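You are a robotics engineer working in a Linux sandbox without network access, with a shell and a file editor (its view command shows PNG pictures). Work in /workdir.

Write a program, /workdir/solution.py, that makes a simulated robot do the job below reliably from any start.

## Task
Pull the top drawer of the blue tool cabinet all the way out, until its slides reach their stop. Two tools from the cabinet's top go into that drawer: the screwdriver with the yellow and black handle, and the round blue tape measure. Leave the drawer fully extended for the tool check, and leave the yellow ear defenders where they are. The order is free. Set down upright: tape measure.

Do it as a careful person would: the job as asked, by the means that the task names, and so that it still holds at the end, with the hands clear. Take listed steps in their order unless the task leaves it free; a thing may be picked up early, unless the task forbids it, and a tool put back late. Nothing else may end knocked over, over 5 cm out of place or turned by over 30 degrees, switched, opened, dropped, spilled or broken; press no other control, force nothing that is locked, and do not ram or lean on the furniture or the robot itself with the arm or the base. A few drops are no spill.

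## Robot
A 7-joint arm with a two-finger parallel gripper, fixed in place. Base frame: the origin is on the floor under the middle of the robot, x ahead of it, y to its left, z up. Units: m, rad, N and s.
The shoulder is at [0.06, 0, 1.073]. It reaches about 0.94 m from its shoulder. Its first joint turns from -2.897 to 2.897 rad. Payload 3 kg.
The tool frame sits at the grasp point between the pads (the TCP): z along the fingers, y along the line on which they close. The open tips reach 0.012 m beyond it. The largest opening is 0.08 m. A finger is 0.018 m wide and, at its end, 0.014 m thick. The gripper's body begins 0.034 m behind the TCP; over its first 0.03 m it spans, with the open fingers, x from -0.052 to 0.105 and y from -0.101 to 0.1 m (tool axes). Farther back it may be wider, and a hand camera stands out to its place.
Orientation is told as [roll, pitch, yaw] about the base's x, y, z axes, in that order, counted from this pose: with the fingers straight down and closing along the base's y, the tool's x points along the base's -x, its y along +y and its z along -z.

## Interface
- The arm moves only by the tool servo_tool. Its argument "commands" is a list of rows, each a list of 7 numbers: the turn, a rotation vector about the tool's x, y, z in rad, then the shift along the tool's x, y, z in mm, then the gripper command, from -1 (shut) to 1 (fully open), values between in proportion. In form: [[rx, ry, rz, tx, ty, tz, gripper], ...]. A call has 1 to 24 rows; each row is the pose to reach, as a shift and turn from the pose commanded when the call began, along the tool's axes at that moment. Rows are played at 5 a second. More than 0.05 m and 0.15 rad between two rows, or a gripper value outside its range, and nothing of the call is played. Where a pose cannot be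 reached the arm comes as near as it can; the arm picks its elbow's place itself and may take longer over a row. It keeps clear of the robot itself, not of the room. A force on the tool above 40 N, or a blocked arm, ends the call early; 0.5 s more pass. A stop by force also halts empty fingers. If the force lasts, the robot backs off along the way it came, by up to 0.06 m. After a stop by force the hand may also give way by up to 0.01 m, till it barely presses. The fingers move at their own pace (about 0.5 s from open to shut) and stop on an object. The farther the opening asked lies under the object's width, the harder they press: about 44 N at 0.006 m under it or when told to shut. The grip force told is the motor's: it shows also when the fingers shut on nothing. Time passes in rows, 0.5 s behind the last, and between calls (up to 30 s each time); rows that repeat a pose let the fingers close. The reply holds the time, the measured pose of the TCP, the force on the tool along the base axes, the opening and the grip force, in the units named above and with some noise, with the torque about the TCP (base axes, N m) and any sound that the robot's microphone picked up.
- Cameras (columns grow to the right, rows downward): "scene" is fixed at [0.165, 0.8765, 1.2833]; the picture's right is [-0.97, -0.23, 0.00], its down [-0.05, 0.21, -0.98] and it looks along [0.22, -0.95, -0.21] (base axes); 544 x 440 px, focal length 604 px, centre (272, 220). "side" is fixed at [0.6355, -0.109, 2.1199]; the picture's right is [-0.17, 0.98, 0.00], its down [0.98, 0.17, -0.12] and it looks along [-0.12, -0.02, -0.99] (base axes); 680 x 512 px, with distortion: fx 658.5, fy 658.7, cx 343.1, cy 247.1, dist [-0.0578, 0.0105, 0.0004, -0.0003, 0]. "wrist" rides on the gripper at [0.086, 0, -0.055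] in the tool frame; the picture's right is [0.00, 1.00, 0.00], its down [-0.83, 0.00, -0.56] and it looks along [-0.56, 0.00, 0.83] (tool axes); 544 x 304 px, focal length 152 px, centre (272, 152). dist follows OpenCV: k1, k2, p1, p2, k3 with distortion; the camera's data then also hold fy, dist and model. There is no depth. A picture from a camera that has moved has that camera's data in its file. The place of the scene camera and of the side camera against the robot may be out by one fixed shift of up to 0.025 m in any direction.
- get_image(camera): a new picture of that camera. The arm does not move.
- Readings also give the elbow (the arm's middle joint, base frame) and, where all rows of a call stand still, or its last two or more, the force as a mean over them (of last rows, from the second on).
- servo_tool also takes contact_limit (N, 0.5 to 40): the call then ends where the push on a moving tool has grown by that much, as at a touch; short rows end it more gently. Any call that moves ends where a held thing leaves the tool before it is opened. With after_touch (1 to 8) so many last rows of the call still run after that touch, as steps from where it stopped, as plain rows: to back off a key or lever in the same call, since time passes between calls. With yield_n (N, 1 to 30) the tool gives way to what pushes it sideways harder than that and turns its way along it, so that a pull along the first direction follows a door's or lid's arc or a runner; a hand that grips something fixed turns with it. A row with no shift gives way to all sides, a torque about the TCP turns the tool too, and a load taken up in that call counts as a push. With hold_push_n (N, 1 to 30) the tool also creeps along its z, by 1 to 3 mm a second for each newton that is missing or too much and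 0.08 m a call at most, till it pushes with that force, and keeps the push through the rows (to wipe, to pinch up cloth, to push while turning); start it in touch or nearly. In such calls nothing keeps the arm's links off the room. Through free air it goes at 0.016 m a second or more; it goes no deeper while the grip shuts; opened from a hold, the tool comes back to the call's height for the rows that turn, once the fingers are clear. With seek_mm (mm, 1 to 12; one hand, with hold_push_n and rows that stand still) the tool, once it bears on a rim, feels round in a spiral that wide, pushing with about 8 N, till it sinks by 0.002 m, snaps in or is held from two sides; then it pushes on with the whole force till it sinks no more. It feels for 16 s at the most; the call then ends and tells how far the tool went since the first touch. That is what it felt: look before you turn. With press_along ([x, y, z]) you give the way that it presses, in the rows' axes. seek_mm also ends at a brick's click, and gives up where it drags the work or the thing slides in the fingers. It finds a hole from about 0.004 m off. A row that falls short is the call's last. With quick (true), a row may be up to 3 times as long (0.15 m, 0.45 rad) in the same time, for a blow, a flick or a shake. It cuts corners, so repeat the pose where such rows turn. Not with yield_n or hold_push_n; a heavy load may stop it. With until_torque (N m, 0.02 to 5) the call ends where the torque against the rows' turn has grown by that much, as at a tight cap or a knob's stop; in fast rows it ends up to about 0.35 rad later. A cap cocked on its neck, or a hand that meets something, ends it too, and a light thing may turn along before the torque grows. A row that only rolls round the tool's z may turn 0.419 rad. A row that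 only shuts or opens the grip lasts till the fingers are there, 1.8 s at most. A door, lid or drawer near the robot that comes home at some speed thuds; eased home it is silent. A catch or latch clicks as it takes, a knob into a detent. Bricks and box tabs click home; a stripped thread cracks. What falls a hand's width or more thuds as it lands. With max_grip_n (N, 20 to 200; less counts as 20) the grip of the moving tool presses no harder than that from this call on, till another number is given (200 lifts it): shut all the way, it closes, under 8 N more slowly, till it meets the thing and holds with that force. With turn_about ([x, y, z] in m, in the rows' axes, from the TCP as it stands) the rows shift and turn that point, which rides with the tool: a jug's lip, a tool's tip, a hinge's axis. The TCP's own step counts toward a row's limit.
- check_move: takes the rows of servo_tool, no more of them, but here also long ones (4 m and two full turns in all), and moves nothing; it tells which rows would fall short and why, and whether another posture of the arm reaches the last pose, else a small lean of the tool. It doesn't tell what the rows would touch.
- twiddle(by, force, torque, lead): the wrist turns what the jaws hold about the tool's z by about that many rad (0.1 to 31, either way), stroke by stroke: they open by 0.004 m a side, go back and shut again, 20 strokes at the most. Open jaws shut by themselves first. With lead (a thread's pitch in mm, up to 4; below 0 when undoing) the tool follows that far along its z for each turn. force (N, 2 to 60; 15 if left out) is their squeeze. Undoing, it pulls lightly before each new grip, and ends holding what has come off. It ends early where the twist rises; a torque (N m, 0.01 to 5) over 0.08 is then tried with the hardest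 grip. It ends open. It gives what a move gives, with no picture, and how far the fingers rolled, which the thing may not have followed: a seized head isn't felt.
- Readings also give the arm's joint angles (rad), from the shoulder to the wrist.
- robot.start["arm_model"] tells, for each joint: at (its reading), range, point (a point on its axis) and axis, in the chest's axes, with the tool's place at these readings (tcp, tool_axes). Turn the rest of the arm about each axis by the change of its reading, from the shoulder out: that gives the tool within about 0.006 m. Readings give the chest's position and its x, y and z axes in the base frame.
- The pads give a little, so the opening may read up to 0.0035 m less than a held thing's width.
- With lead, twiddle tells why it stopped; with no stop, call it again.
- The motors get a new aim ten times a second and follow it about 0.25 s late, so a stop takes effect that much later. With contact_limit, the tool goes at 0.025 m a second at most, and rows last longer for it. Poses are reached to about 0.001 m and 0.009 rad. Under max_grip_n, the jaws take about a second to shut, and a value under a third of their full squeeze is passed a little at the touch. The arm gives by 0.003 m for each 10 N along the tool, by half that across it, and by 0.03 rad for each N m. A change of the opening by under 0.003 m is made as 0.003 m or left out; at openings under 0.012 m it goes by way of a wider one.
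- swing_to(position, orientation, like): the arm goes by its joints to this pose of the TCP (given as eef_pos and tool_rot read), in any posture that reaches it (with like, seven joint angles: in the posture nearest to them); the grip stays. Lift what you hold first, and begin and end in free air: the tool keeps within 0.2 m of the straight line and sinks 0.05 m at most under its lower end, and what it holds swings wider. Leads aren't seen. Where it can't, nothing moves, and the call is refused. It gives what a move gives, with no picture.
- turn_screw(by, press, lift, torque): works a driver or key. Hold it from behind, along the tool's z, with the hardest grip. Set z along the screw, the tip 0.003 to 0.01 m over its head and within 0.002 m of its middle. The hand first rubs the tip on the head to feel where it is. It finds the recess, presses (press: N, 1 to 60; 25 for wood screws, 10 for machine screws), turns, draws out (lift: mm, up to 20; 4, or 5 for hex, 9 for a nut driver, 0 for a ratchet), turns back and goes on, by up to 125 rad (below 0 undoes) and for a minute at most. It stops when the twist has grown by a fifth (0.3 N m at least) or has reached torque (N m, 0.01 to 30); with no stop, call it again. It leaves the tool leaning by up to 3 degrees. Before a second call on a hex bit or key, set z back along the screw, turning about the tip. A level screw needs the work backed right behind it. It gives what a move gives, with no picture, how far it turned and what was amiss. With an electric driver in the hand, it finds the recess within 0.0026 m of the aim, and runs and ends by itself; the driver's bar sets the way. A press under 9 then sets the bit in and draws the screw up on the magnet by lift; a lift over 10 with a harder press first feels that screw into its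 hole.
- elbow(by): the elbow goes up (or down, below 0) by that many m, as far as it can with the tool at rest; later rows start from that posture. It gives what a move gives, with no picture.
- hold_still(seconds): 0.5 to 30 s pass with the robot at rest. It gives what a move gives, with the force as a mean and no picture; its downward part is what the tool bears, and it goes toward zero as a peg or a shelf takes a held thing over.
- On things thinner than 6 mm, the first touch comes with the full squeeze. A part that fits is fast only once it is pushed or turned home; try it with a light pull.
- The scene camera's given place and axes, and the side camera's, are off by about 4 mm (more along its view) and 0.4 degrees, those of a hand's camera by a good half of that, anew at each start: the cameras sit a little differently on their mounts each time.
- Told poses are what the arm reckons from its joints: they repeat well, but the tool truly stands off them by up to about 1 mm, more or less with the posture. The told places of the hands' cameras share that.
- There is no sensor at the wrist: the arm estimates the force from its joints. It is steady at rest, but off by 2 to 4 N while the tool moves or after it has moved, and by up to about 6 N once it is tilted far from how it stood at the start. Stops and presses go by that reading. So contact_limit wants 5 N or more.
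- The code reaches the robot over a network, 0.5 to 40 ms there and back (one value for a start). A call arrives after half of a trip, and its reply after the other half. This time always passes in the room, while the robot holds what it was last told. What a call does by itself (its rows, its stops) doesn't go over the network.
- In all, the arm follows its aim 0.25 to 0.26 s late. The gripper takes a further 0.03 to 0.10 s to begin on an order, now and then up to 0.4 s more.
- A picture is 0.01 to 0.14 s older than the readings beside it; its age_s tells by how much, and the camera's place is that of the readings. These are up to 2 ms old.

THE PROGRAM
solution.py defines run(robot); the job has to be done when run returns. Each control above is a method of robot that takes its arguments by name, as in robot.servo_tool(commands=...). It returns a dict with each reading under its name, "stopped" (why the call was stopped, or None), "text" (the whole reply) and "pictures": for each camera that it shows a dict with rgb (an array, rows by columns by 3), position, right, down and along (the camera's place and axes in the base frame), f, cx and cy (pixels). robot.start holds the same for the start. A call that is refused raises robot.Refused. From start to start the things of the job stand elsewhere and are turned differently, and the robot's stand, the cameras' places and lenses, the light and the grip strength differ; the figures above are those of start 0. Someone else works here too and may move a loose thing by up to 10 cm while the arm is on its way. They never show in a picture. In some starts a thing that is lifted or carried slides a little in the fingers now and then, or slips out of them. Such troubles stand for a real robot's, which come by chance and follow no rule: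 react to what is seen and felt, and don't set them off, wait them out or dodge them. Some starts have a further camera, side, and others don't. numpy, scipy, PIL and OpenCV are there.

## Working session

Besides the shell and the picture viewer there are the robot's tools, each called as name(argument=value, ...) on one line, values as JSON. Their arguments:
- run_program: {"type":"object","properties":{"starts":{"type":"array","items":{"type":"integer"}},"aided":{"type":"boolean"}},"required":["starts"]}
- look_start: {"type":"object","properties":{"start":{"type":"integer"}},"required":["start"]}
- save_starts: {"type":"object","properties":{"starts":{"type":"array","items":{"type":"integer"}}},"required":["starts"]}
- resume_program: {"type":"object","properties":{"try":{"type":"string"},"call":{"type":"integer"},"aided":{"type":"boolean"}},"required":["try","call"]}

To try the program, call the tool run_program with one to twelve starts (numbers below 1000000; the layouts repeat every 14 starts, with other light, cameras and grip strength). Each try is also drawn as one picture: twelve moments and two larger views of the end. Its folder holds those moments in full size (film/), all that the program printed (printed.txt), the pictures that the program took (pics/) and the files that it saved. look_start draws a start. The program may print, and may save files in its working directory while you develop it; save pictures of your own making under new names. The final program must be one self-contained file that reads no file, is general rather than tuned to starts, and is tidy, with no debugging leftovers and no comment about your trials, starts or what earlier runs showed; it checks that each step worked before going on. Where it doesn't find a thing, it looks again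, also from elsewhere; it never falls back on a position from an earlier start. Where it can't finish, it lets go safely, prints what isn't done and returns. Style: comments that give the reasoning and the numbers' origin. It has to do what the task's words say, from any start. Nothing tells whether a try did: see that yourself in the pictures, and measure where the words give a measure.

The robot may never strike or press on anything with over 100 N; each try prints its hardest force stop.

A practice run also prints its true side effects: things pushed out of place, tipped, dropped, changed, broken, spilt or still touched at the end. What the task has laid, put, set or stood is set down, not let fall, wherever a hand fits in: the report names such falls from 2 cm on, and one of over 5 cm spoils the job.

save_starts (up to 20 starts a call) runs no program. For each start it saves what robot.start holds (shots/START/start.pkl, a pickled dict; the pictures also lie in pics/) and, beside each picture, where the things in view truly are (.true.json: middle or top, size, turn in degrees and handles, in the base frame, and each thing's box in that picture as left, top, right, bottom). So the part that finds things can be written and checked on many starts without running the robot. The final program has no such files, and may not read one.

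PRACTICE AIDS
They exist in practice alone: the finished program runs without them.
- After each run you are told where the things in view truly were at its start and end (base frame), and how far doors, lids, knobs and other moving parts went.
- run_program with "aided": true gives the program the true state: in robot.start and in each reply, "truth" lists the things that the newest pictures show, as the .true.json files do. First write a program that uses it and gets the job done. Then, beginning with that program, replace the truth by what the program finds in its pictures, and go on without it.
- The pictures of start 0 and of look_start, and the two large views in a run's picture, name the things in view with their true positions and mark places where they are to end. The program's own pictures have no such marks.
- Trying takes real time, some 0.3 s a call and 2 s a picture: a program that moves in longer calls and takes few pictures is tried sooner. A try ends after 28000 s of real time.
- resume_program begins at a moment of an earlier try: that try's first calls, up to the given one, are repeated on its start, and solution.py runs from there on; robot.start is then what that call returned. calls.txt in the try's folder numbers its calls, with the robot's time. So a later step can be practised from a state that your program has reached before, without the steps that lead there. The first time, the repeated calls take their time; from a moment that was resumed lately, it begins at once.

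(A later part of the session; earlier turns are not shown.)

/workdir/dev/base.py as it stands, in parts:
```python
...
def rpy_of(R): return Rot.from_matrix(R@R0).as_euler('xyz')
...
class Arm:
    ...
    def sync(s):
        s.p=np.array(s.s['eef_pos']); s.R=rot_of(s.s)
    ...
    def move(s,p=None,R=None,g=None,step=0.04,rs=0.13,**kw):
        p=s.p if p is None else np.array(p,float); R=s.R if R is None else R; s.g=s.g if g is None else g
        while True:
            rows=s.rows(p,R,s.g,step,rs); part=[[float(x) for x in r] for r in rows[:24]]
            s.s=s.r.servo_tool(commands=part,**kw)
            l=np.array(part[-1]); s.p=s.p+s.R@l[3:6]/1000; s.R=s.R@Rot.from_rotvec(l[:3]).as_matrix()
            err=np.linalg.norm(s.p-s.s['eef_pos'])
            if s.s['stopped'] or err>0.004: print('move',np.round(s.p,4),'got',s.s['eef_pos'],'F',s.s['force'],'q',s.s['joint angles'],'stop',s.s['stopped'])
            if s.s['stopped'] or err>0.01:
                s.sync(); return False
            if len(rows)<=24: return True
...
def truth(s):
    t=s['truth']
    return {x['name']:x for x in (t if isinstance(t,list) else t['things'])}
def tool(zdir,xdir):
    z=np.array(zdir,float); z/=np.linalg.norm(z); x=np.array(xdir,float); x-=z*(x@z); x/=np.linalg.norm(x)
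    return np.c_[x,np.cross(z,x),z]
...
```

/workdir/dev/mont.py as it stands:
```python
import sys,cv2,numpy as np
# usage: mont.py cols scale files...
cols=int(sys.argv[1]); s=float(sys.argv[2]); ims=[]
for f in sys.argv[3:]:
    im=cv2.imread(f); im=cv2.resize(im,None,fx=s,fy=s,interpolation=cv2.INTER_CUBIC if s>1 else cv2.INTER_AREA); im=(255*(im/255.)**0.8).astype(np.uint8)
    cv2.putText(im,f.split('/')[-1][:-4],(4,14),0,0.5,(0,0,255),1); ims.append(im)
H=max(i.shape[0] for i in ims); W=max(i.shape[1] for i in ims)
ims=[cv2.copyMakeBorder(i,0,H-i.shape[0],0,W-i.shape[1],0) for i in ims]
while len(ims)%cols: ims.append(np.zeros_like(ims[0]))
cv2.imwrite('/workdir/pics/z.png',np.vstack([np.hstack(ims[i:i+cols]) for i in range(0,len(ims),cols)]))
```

```bash
cd /workdir; python3 - <<'E'
import pickle,cv2,numpy as np
L=pickle.load(open('runs/005_start13/log.pkl','rb'))
def proj(c,P):
    d=P-c['position']; z=d@c['along']; return (c['cx']+c['f']*(d@c['right'])/z),(c['cy']+c['f']*(d@c['down'])/z)
def warp(c,o,e1,e2,w,h,s):
    a,b=np.meshgrid(np.arange(-w,w,s),np.arange(h,-h,-s)); P=o+a[...,None]*e1+b[...,None]*e2
    x,y=proj(c,P); im=cv2.remap(c['rgb'][...,::-1].copy(),(x-.5).astype('f4'),(y-.5).astype('f4'),cv2.INTER_CUBIC)
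    im=(255*(im/255.)**0.65).astype(np.uint8)
    n=int(round(0.01/s))
    for i in range(0,im.shape[0],n):
        for j in range(0,im.shape[1],n): im[i:i+2,j:j+2]=(0,0,255)
    cv2.circle(im,(im.shape[1]//2,im.shape[0]//2),4,(0,255,255),1)
    return im
Z=np.array([0,0,1.])
y=np.radians(39); e=np.array([np.cos(y),np.sin(y),0]); n=np.cross(Z,e); o=np.array([0.591,0.346,0.99])
ims=[]
for tag,_,c,_ in L:
    if tag=='tape measure':
        s=np.sign((c['position']-o)@n); 
        if abs((c['position']-o)@n)>0.045: ims.append(warp(c,o+s*0.016*n,e,Z,0.05,0.05,0.00025))
        else: ims.append(warp(c,o+0.034*Z,e,n,0.05,0.05,0.00025))
top=np.vstack([np.hstack(ims[:4]),np.hstack(ims[4:8])])
y=np.radians(174); e=np.array([np.cos(y),np.sin(y),0]); n=np.cross(Z,e); o=np.array([0.81,0.163,0.975])
ims=[warp(c,o+0.05*e,e,n,0.13,0.03,0.000325) for tag,_,c,_ in L if tag=='flat screwdriver']
ims=[cv2.resize(i,(800,185)) for i in ims]
mid=np.vstack([np.hstack([ims[0],ims[4]]),np.hstack([ims[2],ims[-1]])])
b=[cv2.resize((255*(c['rgb'][...,::-1]/255.)**0.7).astype(np.uint8),(400,224)) for tag,_,c,_ in L if tag.split()[-1] in('at','lift')]
cv2.imwrite('pics/z.png',np.vstack([top,mid,np.hstack(b)]))
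E
```

```text
(no output)
```

View /workdir/pics/z.png

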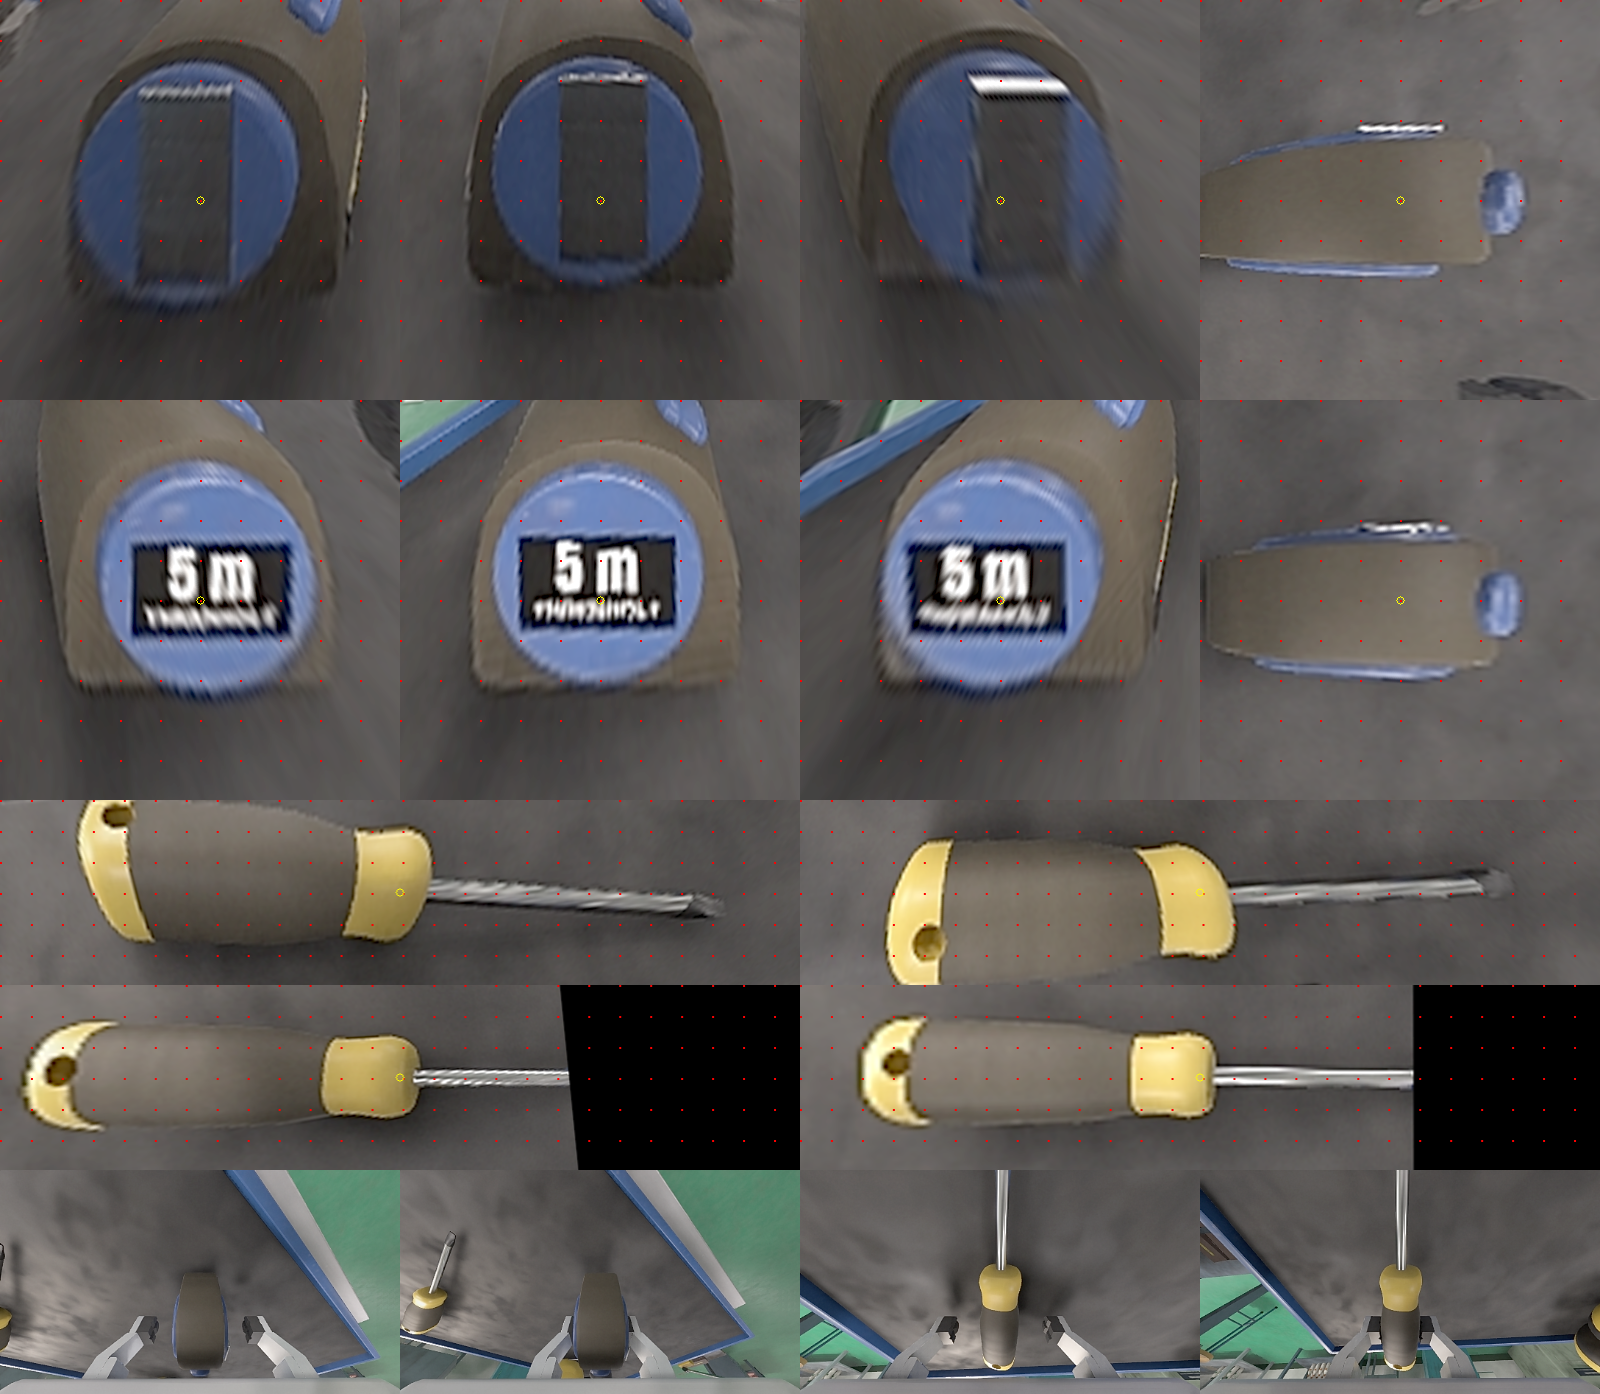

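```bash
cd /workdir; sed -i "s/if s.s\['stopped'\] or err>0.004: print/if err>0.004 and not s.s['stopped']: print/" dev/base.py; cat dev/base.py > solution.py; cat >> solution.py <<'E'
def run(robot):
    a=Arm(robot); T=truth(robot.start)
    u=np.array([-1.,0,0]); v=np.array([0,-1.,0]); h=np.array(T['top tool cabinet drawer']['handles'][0]); O=h-0.032*u; O[2]=0
    def P(uu,vv,z): return O+uu*u+vv*v+z*Z
    def touch(p,R,g,depth,tag):
        a.move([*a.p[:2],max(a.p[2],p[2])]); a.move([*p[:2],a.p[2]],R,g); a.move(p)
        a.move(p-depth*Z,step=0.002,contact_limit=6); print(tag,'z',a.s['eef_pos'][2],bool(a.s['stopped']),a.s['force'],a.s['wrist_torque']); a.move(p)
    Rv=tool(-Z,v); Ru=tool(-Z,u)
    a.move(P(-0.1,-0.1,1.15),Ru,-1)
    touch(P(-0.1,-0.1,1.0),Ru,-1,0.04,'mat')
    touch(P(-0.004,-0.1,1.0),Ru,-1,0.04,'rim')
    touch(P(-0.1,-0.1,1.0),Ru,0.3,0.04,'mat open')
    a.move(P(-0.03,-0.1,0.977),Ru,-1); a.move(P(0,-0.1,0.977),step=0.002,contact_limit=6); print('rim inner u',(a.s['eef_pos']-O)@u+0.009); a.move(P(-0.03,-0.1,0.98)); a.move(P(-0.03,-0.1,1.02))
    touch(P(0.022,-0.1,1.0),Rv,-1,0.08,'handle top')
    a.move(P(0.06,-0.1,1.0)); a.move(P(0.06,-0.1,0.922)); a.move(P(0.03,-0.1,0.922),step=0.002,contact_limit=6); print('lip outer u',(a.s['eef_pos']-O)@u-0.014); a.move(P(0.06,-0.1,0.922)); a.move(P(0.06,-0.1,1.1))
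    for deg in (30,45,55,65,75):
        t=np.radians(deg); R=tool(-Z*np.cos(t)-u*np.sin(t),Z)   # camera up, pointing inwards
        if deg==30:
            a.move(P(-0.1,-0.05,1.15),Rv); a.move(P(-0.1,-0.05,1.15),tool(-Z,-u+0.05*v))
        touch(P(-0.24,-0.05,1.03),R,-1,0.06,'cam up %d'%deg)
    a.move(P(-0.24,-0.05,1.1)); a.move(P(-0.1,-0.05,1.15),tool(-Z,-u+0.05*v)); a.move(R=Rv); a.move(R=Ru)
    for deg in (20,30,40,50):
        t=np.radians(deg); R=tool(-Z*np.cos(t)-u*np.sin(t),-Z)
        touch(P(-0.2,-0.05,1.04),R,-1,0.07,'cam down %d'%deg)
    for deg in (25,35):
        t=np.radians(deg); R=tool(-Z*np.cos(t)-u*np.sin(t),v)
        a.move(P(-0.2,-0.05,1.1)); touch(P(-0.2,-0.05,1.04),R,-1,0.07,'roll %d'%deg)
    g=P(0.030,-0.22,0.916); Rh=tool(-u,v)
    a.move(a.p+0.1*Z); a.move(g+0.08*u+0.22*Z,Rv,0.5); a.move(g+0.08*u+0.12*Z,Rh)
    from numpy import array
    r=robot.swing_to(position=list(a.p),orientation=list(rpy_of(a.R)),like=[-0.2,0.4,1.3,2.0,-2.0,1.8,0.8]); a.s=r; print('swing',r['joint angles'],r['eef_pos'],r['time_s']); a.sync()
    a.move(g+0.06*u,Rh); a.move(g,step=0.02); a.move(g=-1); r=robot.hold_still(seconds=0.6); print('GRIP',r['eef_pos'],r['mean force'],r['opening'],r['finger_force'],r['joint angles'])
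    a.move(a.p+0.34*u,step=0.015,yield_n=8); a.sync()
    a.move(a.p+0.06*u,step=0.004,contact_limit=12); print(a.s['joint angles'],truth(a.s)['top tool cabinet drawer']['now'])
    for k in range(8):
        a.move(a.p+0.002*u); print(a.s['eef_pos'][0],a.s['force'],a.s['opening'],a.s['stopped'])
        if a.s['stopped']: break
    a.move(g=0.5); a.move(a.p+0.04*u,step=0.02); a.move(a.p+0.14*Z); a.move(P(0.25,-0.2,1.15),Rv,-1)
    print(a.s['joint angles'])
    touch(P(0.2,-0.15,0.9),Ru,-1,0.05,'floor')
    a.move(P(0.2,-0.25,0.9)); a.move(P(0.2,-0.25,0.93)); a.move(P(0.2,-0.25,0.92),Ru); a.move(P(0.2,-0.32,0.92),step=0.003,contact_limit=6); print('wall inner v',(a.s['eef_pos']-O)@v-0.014); a.move(P(0.2,-0.25,0.92)); a.move(P(0.2,-0.25,0.98))
    touch(P(0.2,-0.303,0.97),Ru,-1,0.07,'wall top')
    touch(P(0.366,-0.15,0.97),Ru,-1,0.07,'front top')
    a.move(P(0.33,-0.15,0.97)); a.move(P(0.33,-0.15,0.93)); a.move(P(0.37,-0.15,0.93),step=0.003,contact_limit=6); print('front inner u',(a.s['eef_pos']-O)@u+0.009); a.move(P(0.33,-0.15,0.93)); a.move(P(0.3,-0.15,1.1))
E
```

```text
(no output)
```

run_program(starts=[5], aided=true)

```text
start 5: the program ran to its end; ended at 252 s after 149 calls; force stops 1, the hardest at 108 N; side effects: none; picture: runs/006_start5/film.png
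truly, at the start (base frame, m): top tool cabinet drawer middle [0.671, 0.3, 0.872], slid to 0.0 (shut 0.0, open 0.375); flat screwdriver middle [0.777, 0.054, 0.975], turned 27.0 degrees; tape measure middle [0.605, 0.228, 0.993], turned -72.0 degrees
truly, at the end (base frame, m): top tool cabinet drawer middle [0.296, 0.3, 0.872], slid to 0.375 (shut 0.0, open 0.375); flat screwdriver middle [0.777, 0.054, 0.975], turned 27.0 degrees; top tool cabinet drawer inside top [0.386, 0.3, 0.852], turned -90.0 degrees; tape measure middle [0.618, 0.223, 0.993], turned -67.0 degrees; cross screwdriver middle [0.306, 0.2, 0.867], turned 90.0 degrees; cross screwdriver middle [0.376, 0.2, 0.867], turned 90.0 degrees; cross screwdriver middle [0.446, 0.2, 0.867], turned 90.0 degrees
truly, parts that move: top tool cabinet drawer slides from 0 (shut) to 375 (open) mm: 0 at the start, 0 to 375 on the way, 375 at the end; second tool cabinet drawer slides from 0 (shut) to 375 (open) mm: 0 at the start, 0 to 0 on the way, 0 at the end; third tool cabinet drawer slides from 0 (shut) to 375 (open) mm: 0 at the start, 0 to 0 on the way, 0 at the end; fourth tool cabinet drawer slides from 0 (shut) to 375 (open) mm: 0 at the start, 0 to 0 on the way, 0 at the end
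0000005
move [0.48  0.4   0.922] got [0.4864, 0.4005, 0.9345] F [10.3, -1.9, 22.6] q [0.7, 0.271, 0.061, 2.1, -0.054, 0.742, -0.764] stop None
move [0.48 0.4  1.1 ] got [0.4782, 0.4006, 1.0863] F [-0.4, -1.4, -2.8] q [0.672, 0.084, 0.094, 1.923, -0.007, 1.138, -0.796] stop None
cam up 30 z 0.9758 True [-1.3, 1.0, -1.9] [0.02, -0.19, -0.01]
cam up 45 z 0.9756 True [-2.8, 1.1, -1.4] [-0.02, -0.13, -0.15]
cam up 55 z 1.015 True [-3.6, -0.2, -3.8] [0.05, -0.41, -0.39]
cam up 65 z 1.0031 True [-3.3, 1.3, -3.0] [0.06, -0.37, -0.33]
cam up 75 z 0.9988 True [-4.1, 2.9, -2.5] [-0.04, -0.13, -0.48]
cam down 20 z 0.975 True [-0.7, -1.2, -0.3] [0.02, 0.1, 0.01]
cam down 30 z 0.9753 True [-2.7, -0.4, -1.3] [-0.06, -0.35, -0.15]
cam down 40 z 0.9835 True [-1.6, 0.5, -3.1] [-0.06, -0.11, -0.18]
cam down 50 z 1.0018 True [-2.5, -1.2, -1.0] [-0.02, 0.01, -0.16]
roll 25 z 0.9777 True [-2.4, -1.0, -1.6] [0.06, -0.24, 0.07]
roll 35 z 0.9849 True [-2.4, -2.0, -2.1] [0.22, -0.36, -0.04]
swing [0.291, 0.588, 1.047, 2.138, -2.135, 1.73, 0.759] [0.4302, 0.5196, 1.0362] 184.2
GRIP [0.5097, 0.5199, 0.9181] [-5.37, -0.05, 0.22] 0.0238 20.7 [0.387, 0.869, 0.799, 1.963, -2.372, 1.712, 0.843]
[0.951, 0.944, 1.002, 2.061, -1.808, 2.307, 1.093] 0.375
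0.1342 [2.6, 5.4, 1.9] 0.0241 None
move [0.1302 0.5198 0.9175] got [0.1342, 0.5198, 0.9175] F [6.2, 6.9, 1.7] q [0.951, 0.942, 1.0, 2.063, -1.808, 2.304, 1.093] stop None
0.1342 [6.2, 6.9, 1.7] 0.0238 None
move [0.1282 0.5198 0.9175] got [0.1342, 0.5198, 0.9175] F [10.2, 4.6, 2.0] q [0.953, 0.942, 1.0, 2.063, -1.808, 2.304, 1.093] stop None
0.1342 [10.2, 4.6, 2.0] 0.0238 None
move [0.1262 0.5198 0.9175] got [0.1342, 0.5198, 0.9175] F [13.9, 6.0, 1.9] q [0.953, 0.941, 1.0, 2.063, -1.808, 2.304, 1.093] stop None
0.1342 [13.9, 6.0, 1.9] 0.0238 None
move [0.1242 0.5198 0.9175] got [0.1342, 0.5198, 0.9175] F [17.5, 7.5, 1.6] q [0.955, 0.941, 0.998, 2.063, -1.806, 2.306, 1.093] stop None
0.1342 [17.5, 7.5, 1.6] 0.0238 None
0.1341 [21.5, 5.3, 0.5] 0.0241 None
0.1333 [23.3, 6.5, 1.0] 0.0241 None
0.1315 [23.2, 6.8, 1.5] 0.0241 None
move [0.0882 0.5198 0.9175] got [0.078, 0.5187, 0.9156] F [-3.2, 3.8, -3.7] q [1.07, 0.995, 1.016, 1.993, -1.751, 2.377, 1.122] stop None
[-0.075, 1.239, 1.99, 1.805, -1.122, 1.871, 0.298]
floor z 0.8655 True [-0.6, -0.9, -0.2] [-0.07, -0.07, -0.06]
wall inner v -0.3007
wall top z 0.9241 True [0.2, -0.8, 0.8] [-0.03, -0.09, 0.02]
front top z 0.9437 True [0.4, -1.2, -1.1] [0.01, 0.14, 0.12]
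front inner u 0.35740000000000005
```

```bash
cd /workdir; head -12 runs/006_start5/printed.txt; python3 dev/mont.py 4 0.7 runs/006_start5/film/0[1-8]*.png
```

```text
mat z 0.9729 True [-0.1, -0.6, 0.2] [0.1, 0.06, 0.04]
rim z 0.983 True [-0.6, -0.1, -0.4] [0.05, -0.02, 0.12]
mat open z 0.9732 True [0.2, 0.9, 0.8] [-0.08, 0.17, 0.01]
rim inner u -0.007699999999999938
handle top z 0.9522 True [0.1, 0.0, 0.1] [-0.09, -0.08, 0.04]
lip outer u 0.04050000000000005
move [0.48  0.4   0.922] got [0.4864, 0.4005, 0.9345] F [10.3, -1.9, 22.6] q [0.7, 0.271, 0.061, 2.1, -0.054, 0.742, -0.764] stop None
move [0.48 0.4  1.1 ] got [0.4782, 0.4006, 1.0863] F [-0.4, -1.4, -2.8] q [0.672, 0.084, 0.094, 1.923, -0.007, 1.138, -0.796] stop None
cam up 30 z 0.9758 True [-1.3, 1.0, -1.9] [0.02, -0.19, -0.01]
cam up 45 z 0.9756 True [-2.8, 1.1, -1.4] [-0.02, -0.13, -0.15]
cam up 55 z 1.015 True [-3.6, -0.2, -3.8] [0.05, -0.41, -0.39]
cam up 65 z 1.0031 True [-3.3, 1.3, -3.0] [0.06, -0.37, -0.33]
```

View /workdir/pics/z.png

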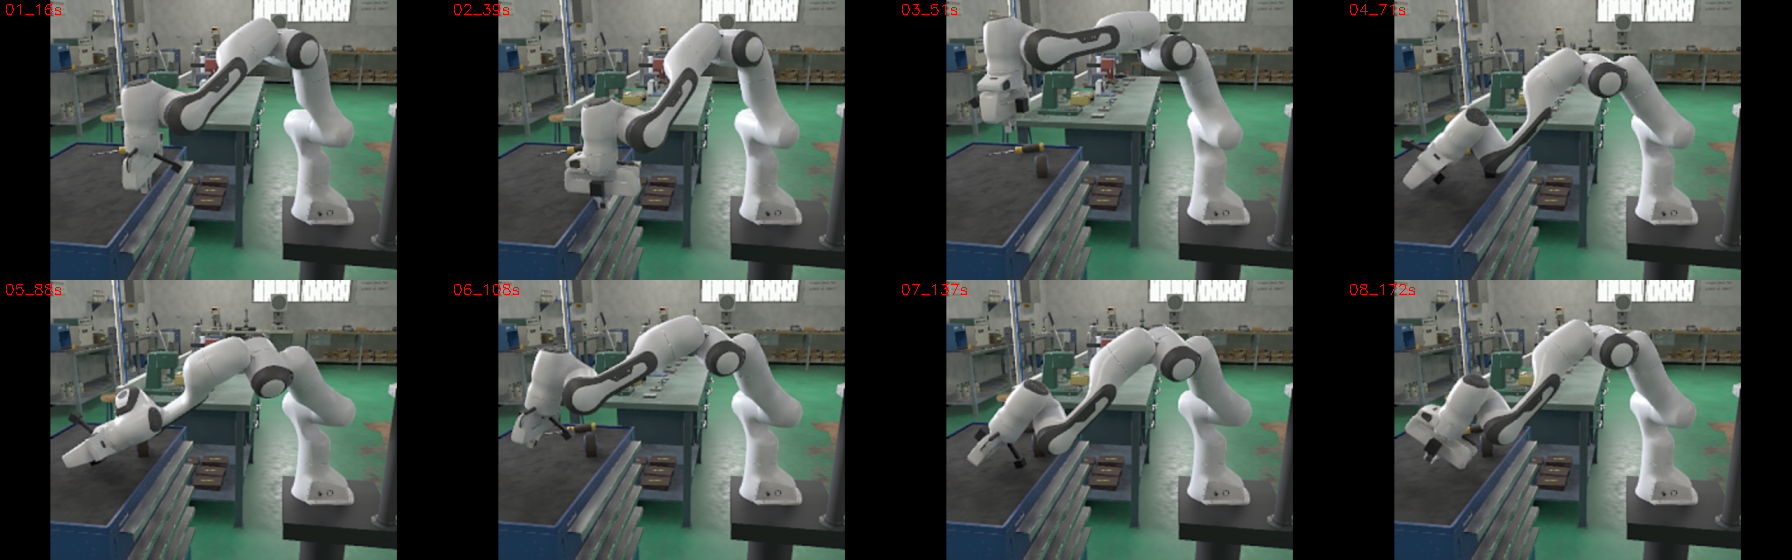

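```bash
cd /workdir; python3 - <<'E'
import pickle,cv2,numpy as np
rows=[]
for st in (0,2,3,4,5,6,7):
    L=pickle.load(open(f'runs/004_start{st}/log.pkl','rb'))
    t=[]
    for i in (1,2):
        rgb=L[i][2]['rgb'].astype('f4'); g=cv2.GaussianBlur(rgb,(0,0),0.7); l=np.log(g+6)
        c=l[...,0]-l[...,2]; m=l[...,1]-(l[...,0]+l[...,2])/2
        grey=(abs(c)<0.2)&(abs(m)<0.08)&(g.mean(2)<110); grey[200:]=0
        c0=np.median(c[grey]); print(st,i,'cast',round(float(c0),3),round(float(np.median(m[grey])),3),'lum',np.median(g.mean(2)[grey]).round(),'spread',np.percentile(c[grey]-c0,[5,25,75,95]).round(3))
        x=c-c0
        vis=np.dstack([np.clip(-x/0.8,0,1),np.clip((x-0.3)/0.8,0,1),np.clip(x/0.25,0,1)])*255
        t.append(vis.astype(np.uint8)[40:280,60:500])
    rows.append(np.vstack(t))
im=np.vstack([np.hstack(rows[:4]),np.hstack(rows[4:]+[rows[0]*0])])
cv2.imwrite('pics/z.png',im)
E
```

```text
0 1 cast 0.046 0.02 lum 52.0 spread [-0.166 -0.016  0.013  0.04 ]
0 2 cast 0.054 0.021 lum 51.0 spread [-0.105 -0.013  0.013  0.038]
2 1 cast 0.043 0.0 lum 34.0 spread [-0.179 -0.013  0.009  0.035]
2 2 cast 0.038 -0.001 lum 42.0 spread [-0.151 -0.018  0.011  0.027]
3 1 cast 0.013 -0.015 lum 46.0 spread [-0.075 -0.014  0.012  0.032]
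3 2 cast 0.01 -0.016 lum 39.0 spread [-0.076 -0.019  0.016  0.04 ]
4 1 cast 0.037 -0.007 lum 54.0 spread [-0.182 -0.014  0.013  0.036]
4 2 cast 0.045 -0.007 lum 50.0 spread [-0.148 -0.013  0.013  0.049]
5 1 cast 0.084 0.0 lum 53.0 spread [-0.219 -0.027  0.024  0.057]
5 2 cast 0.084 -0.0 lum 53.0 spread [-0.189 -0.049  0.03   0.057]
6 1 cast 0.029 0.006 lum 38.0 spread [-0.165 -0.011  0.009  0.022]
6 2 cast 0.027 0.003 lum 45.0 spread [-0.049 -0.008  0.008  0.02 ]
7 1 cast 0.072 0.007 lum 42.0 spread [-0.19  -0.017  0.012  0.032]
7 2 cast 0.072 0.006 lum 51.0 spread [-0.035 -0.01   0.01   0.033]
```

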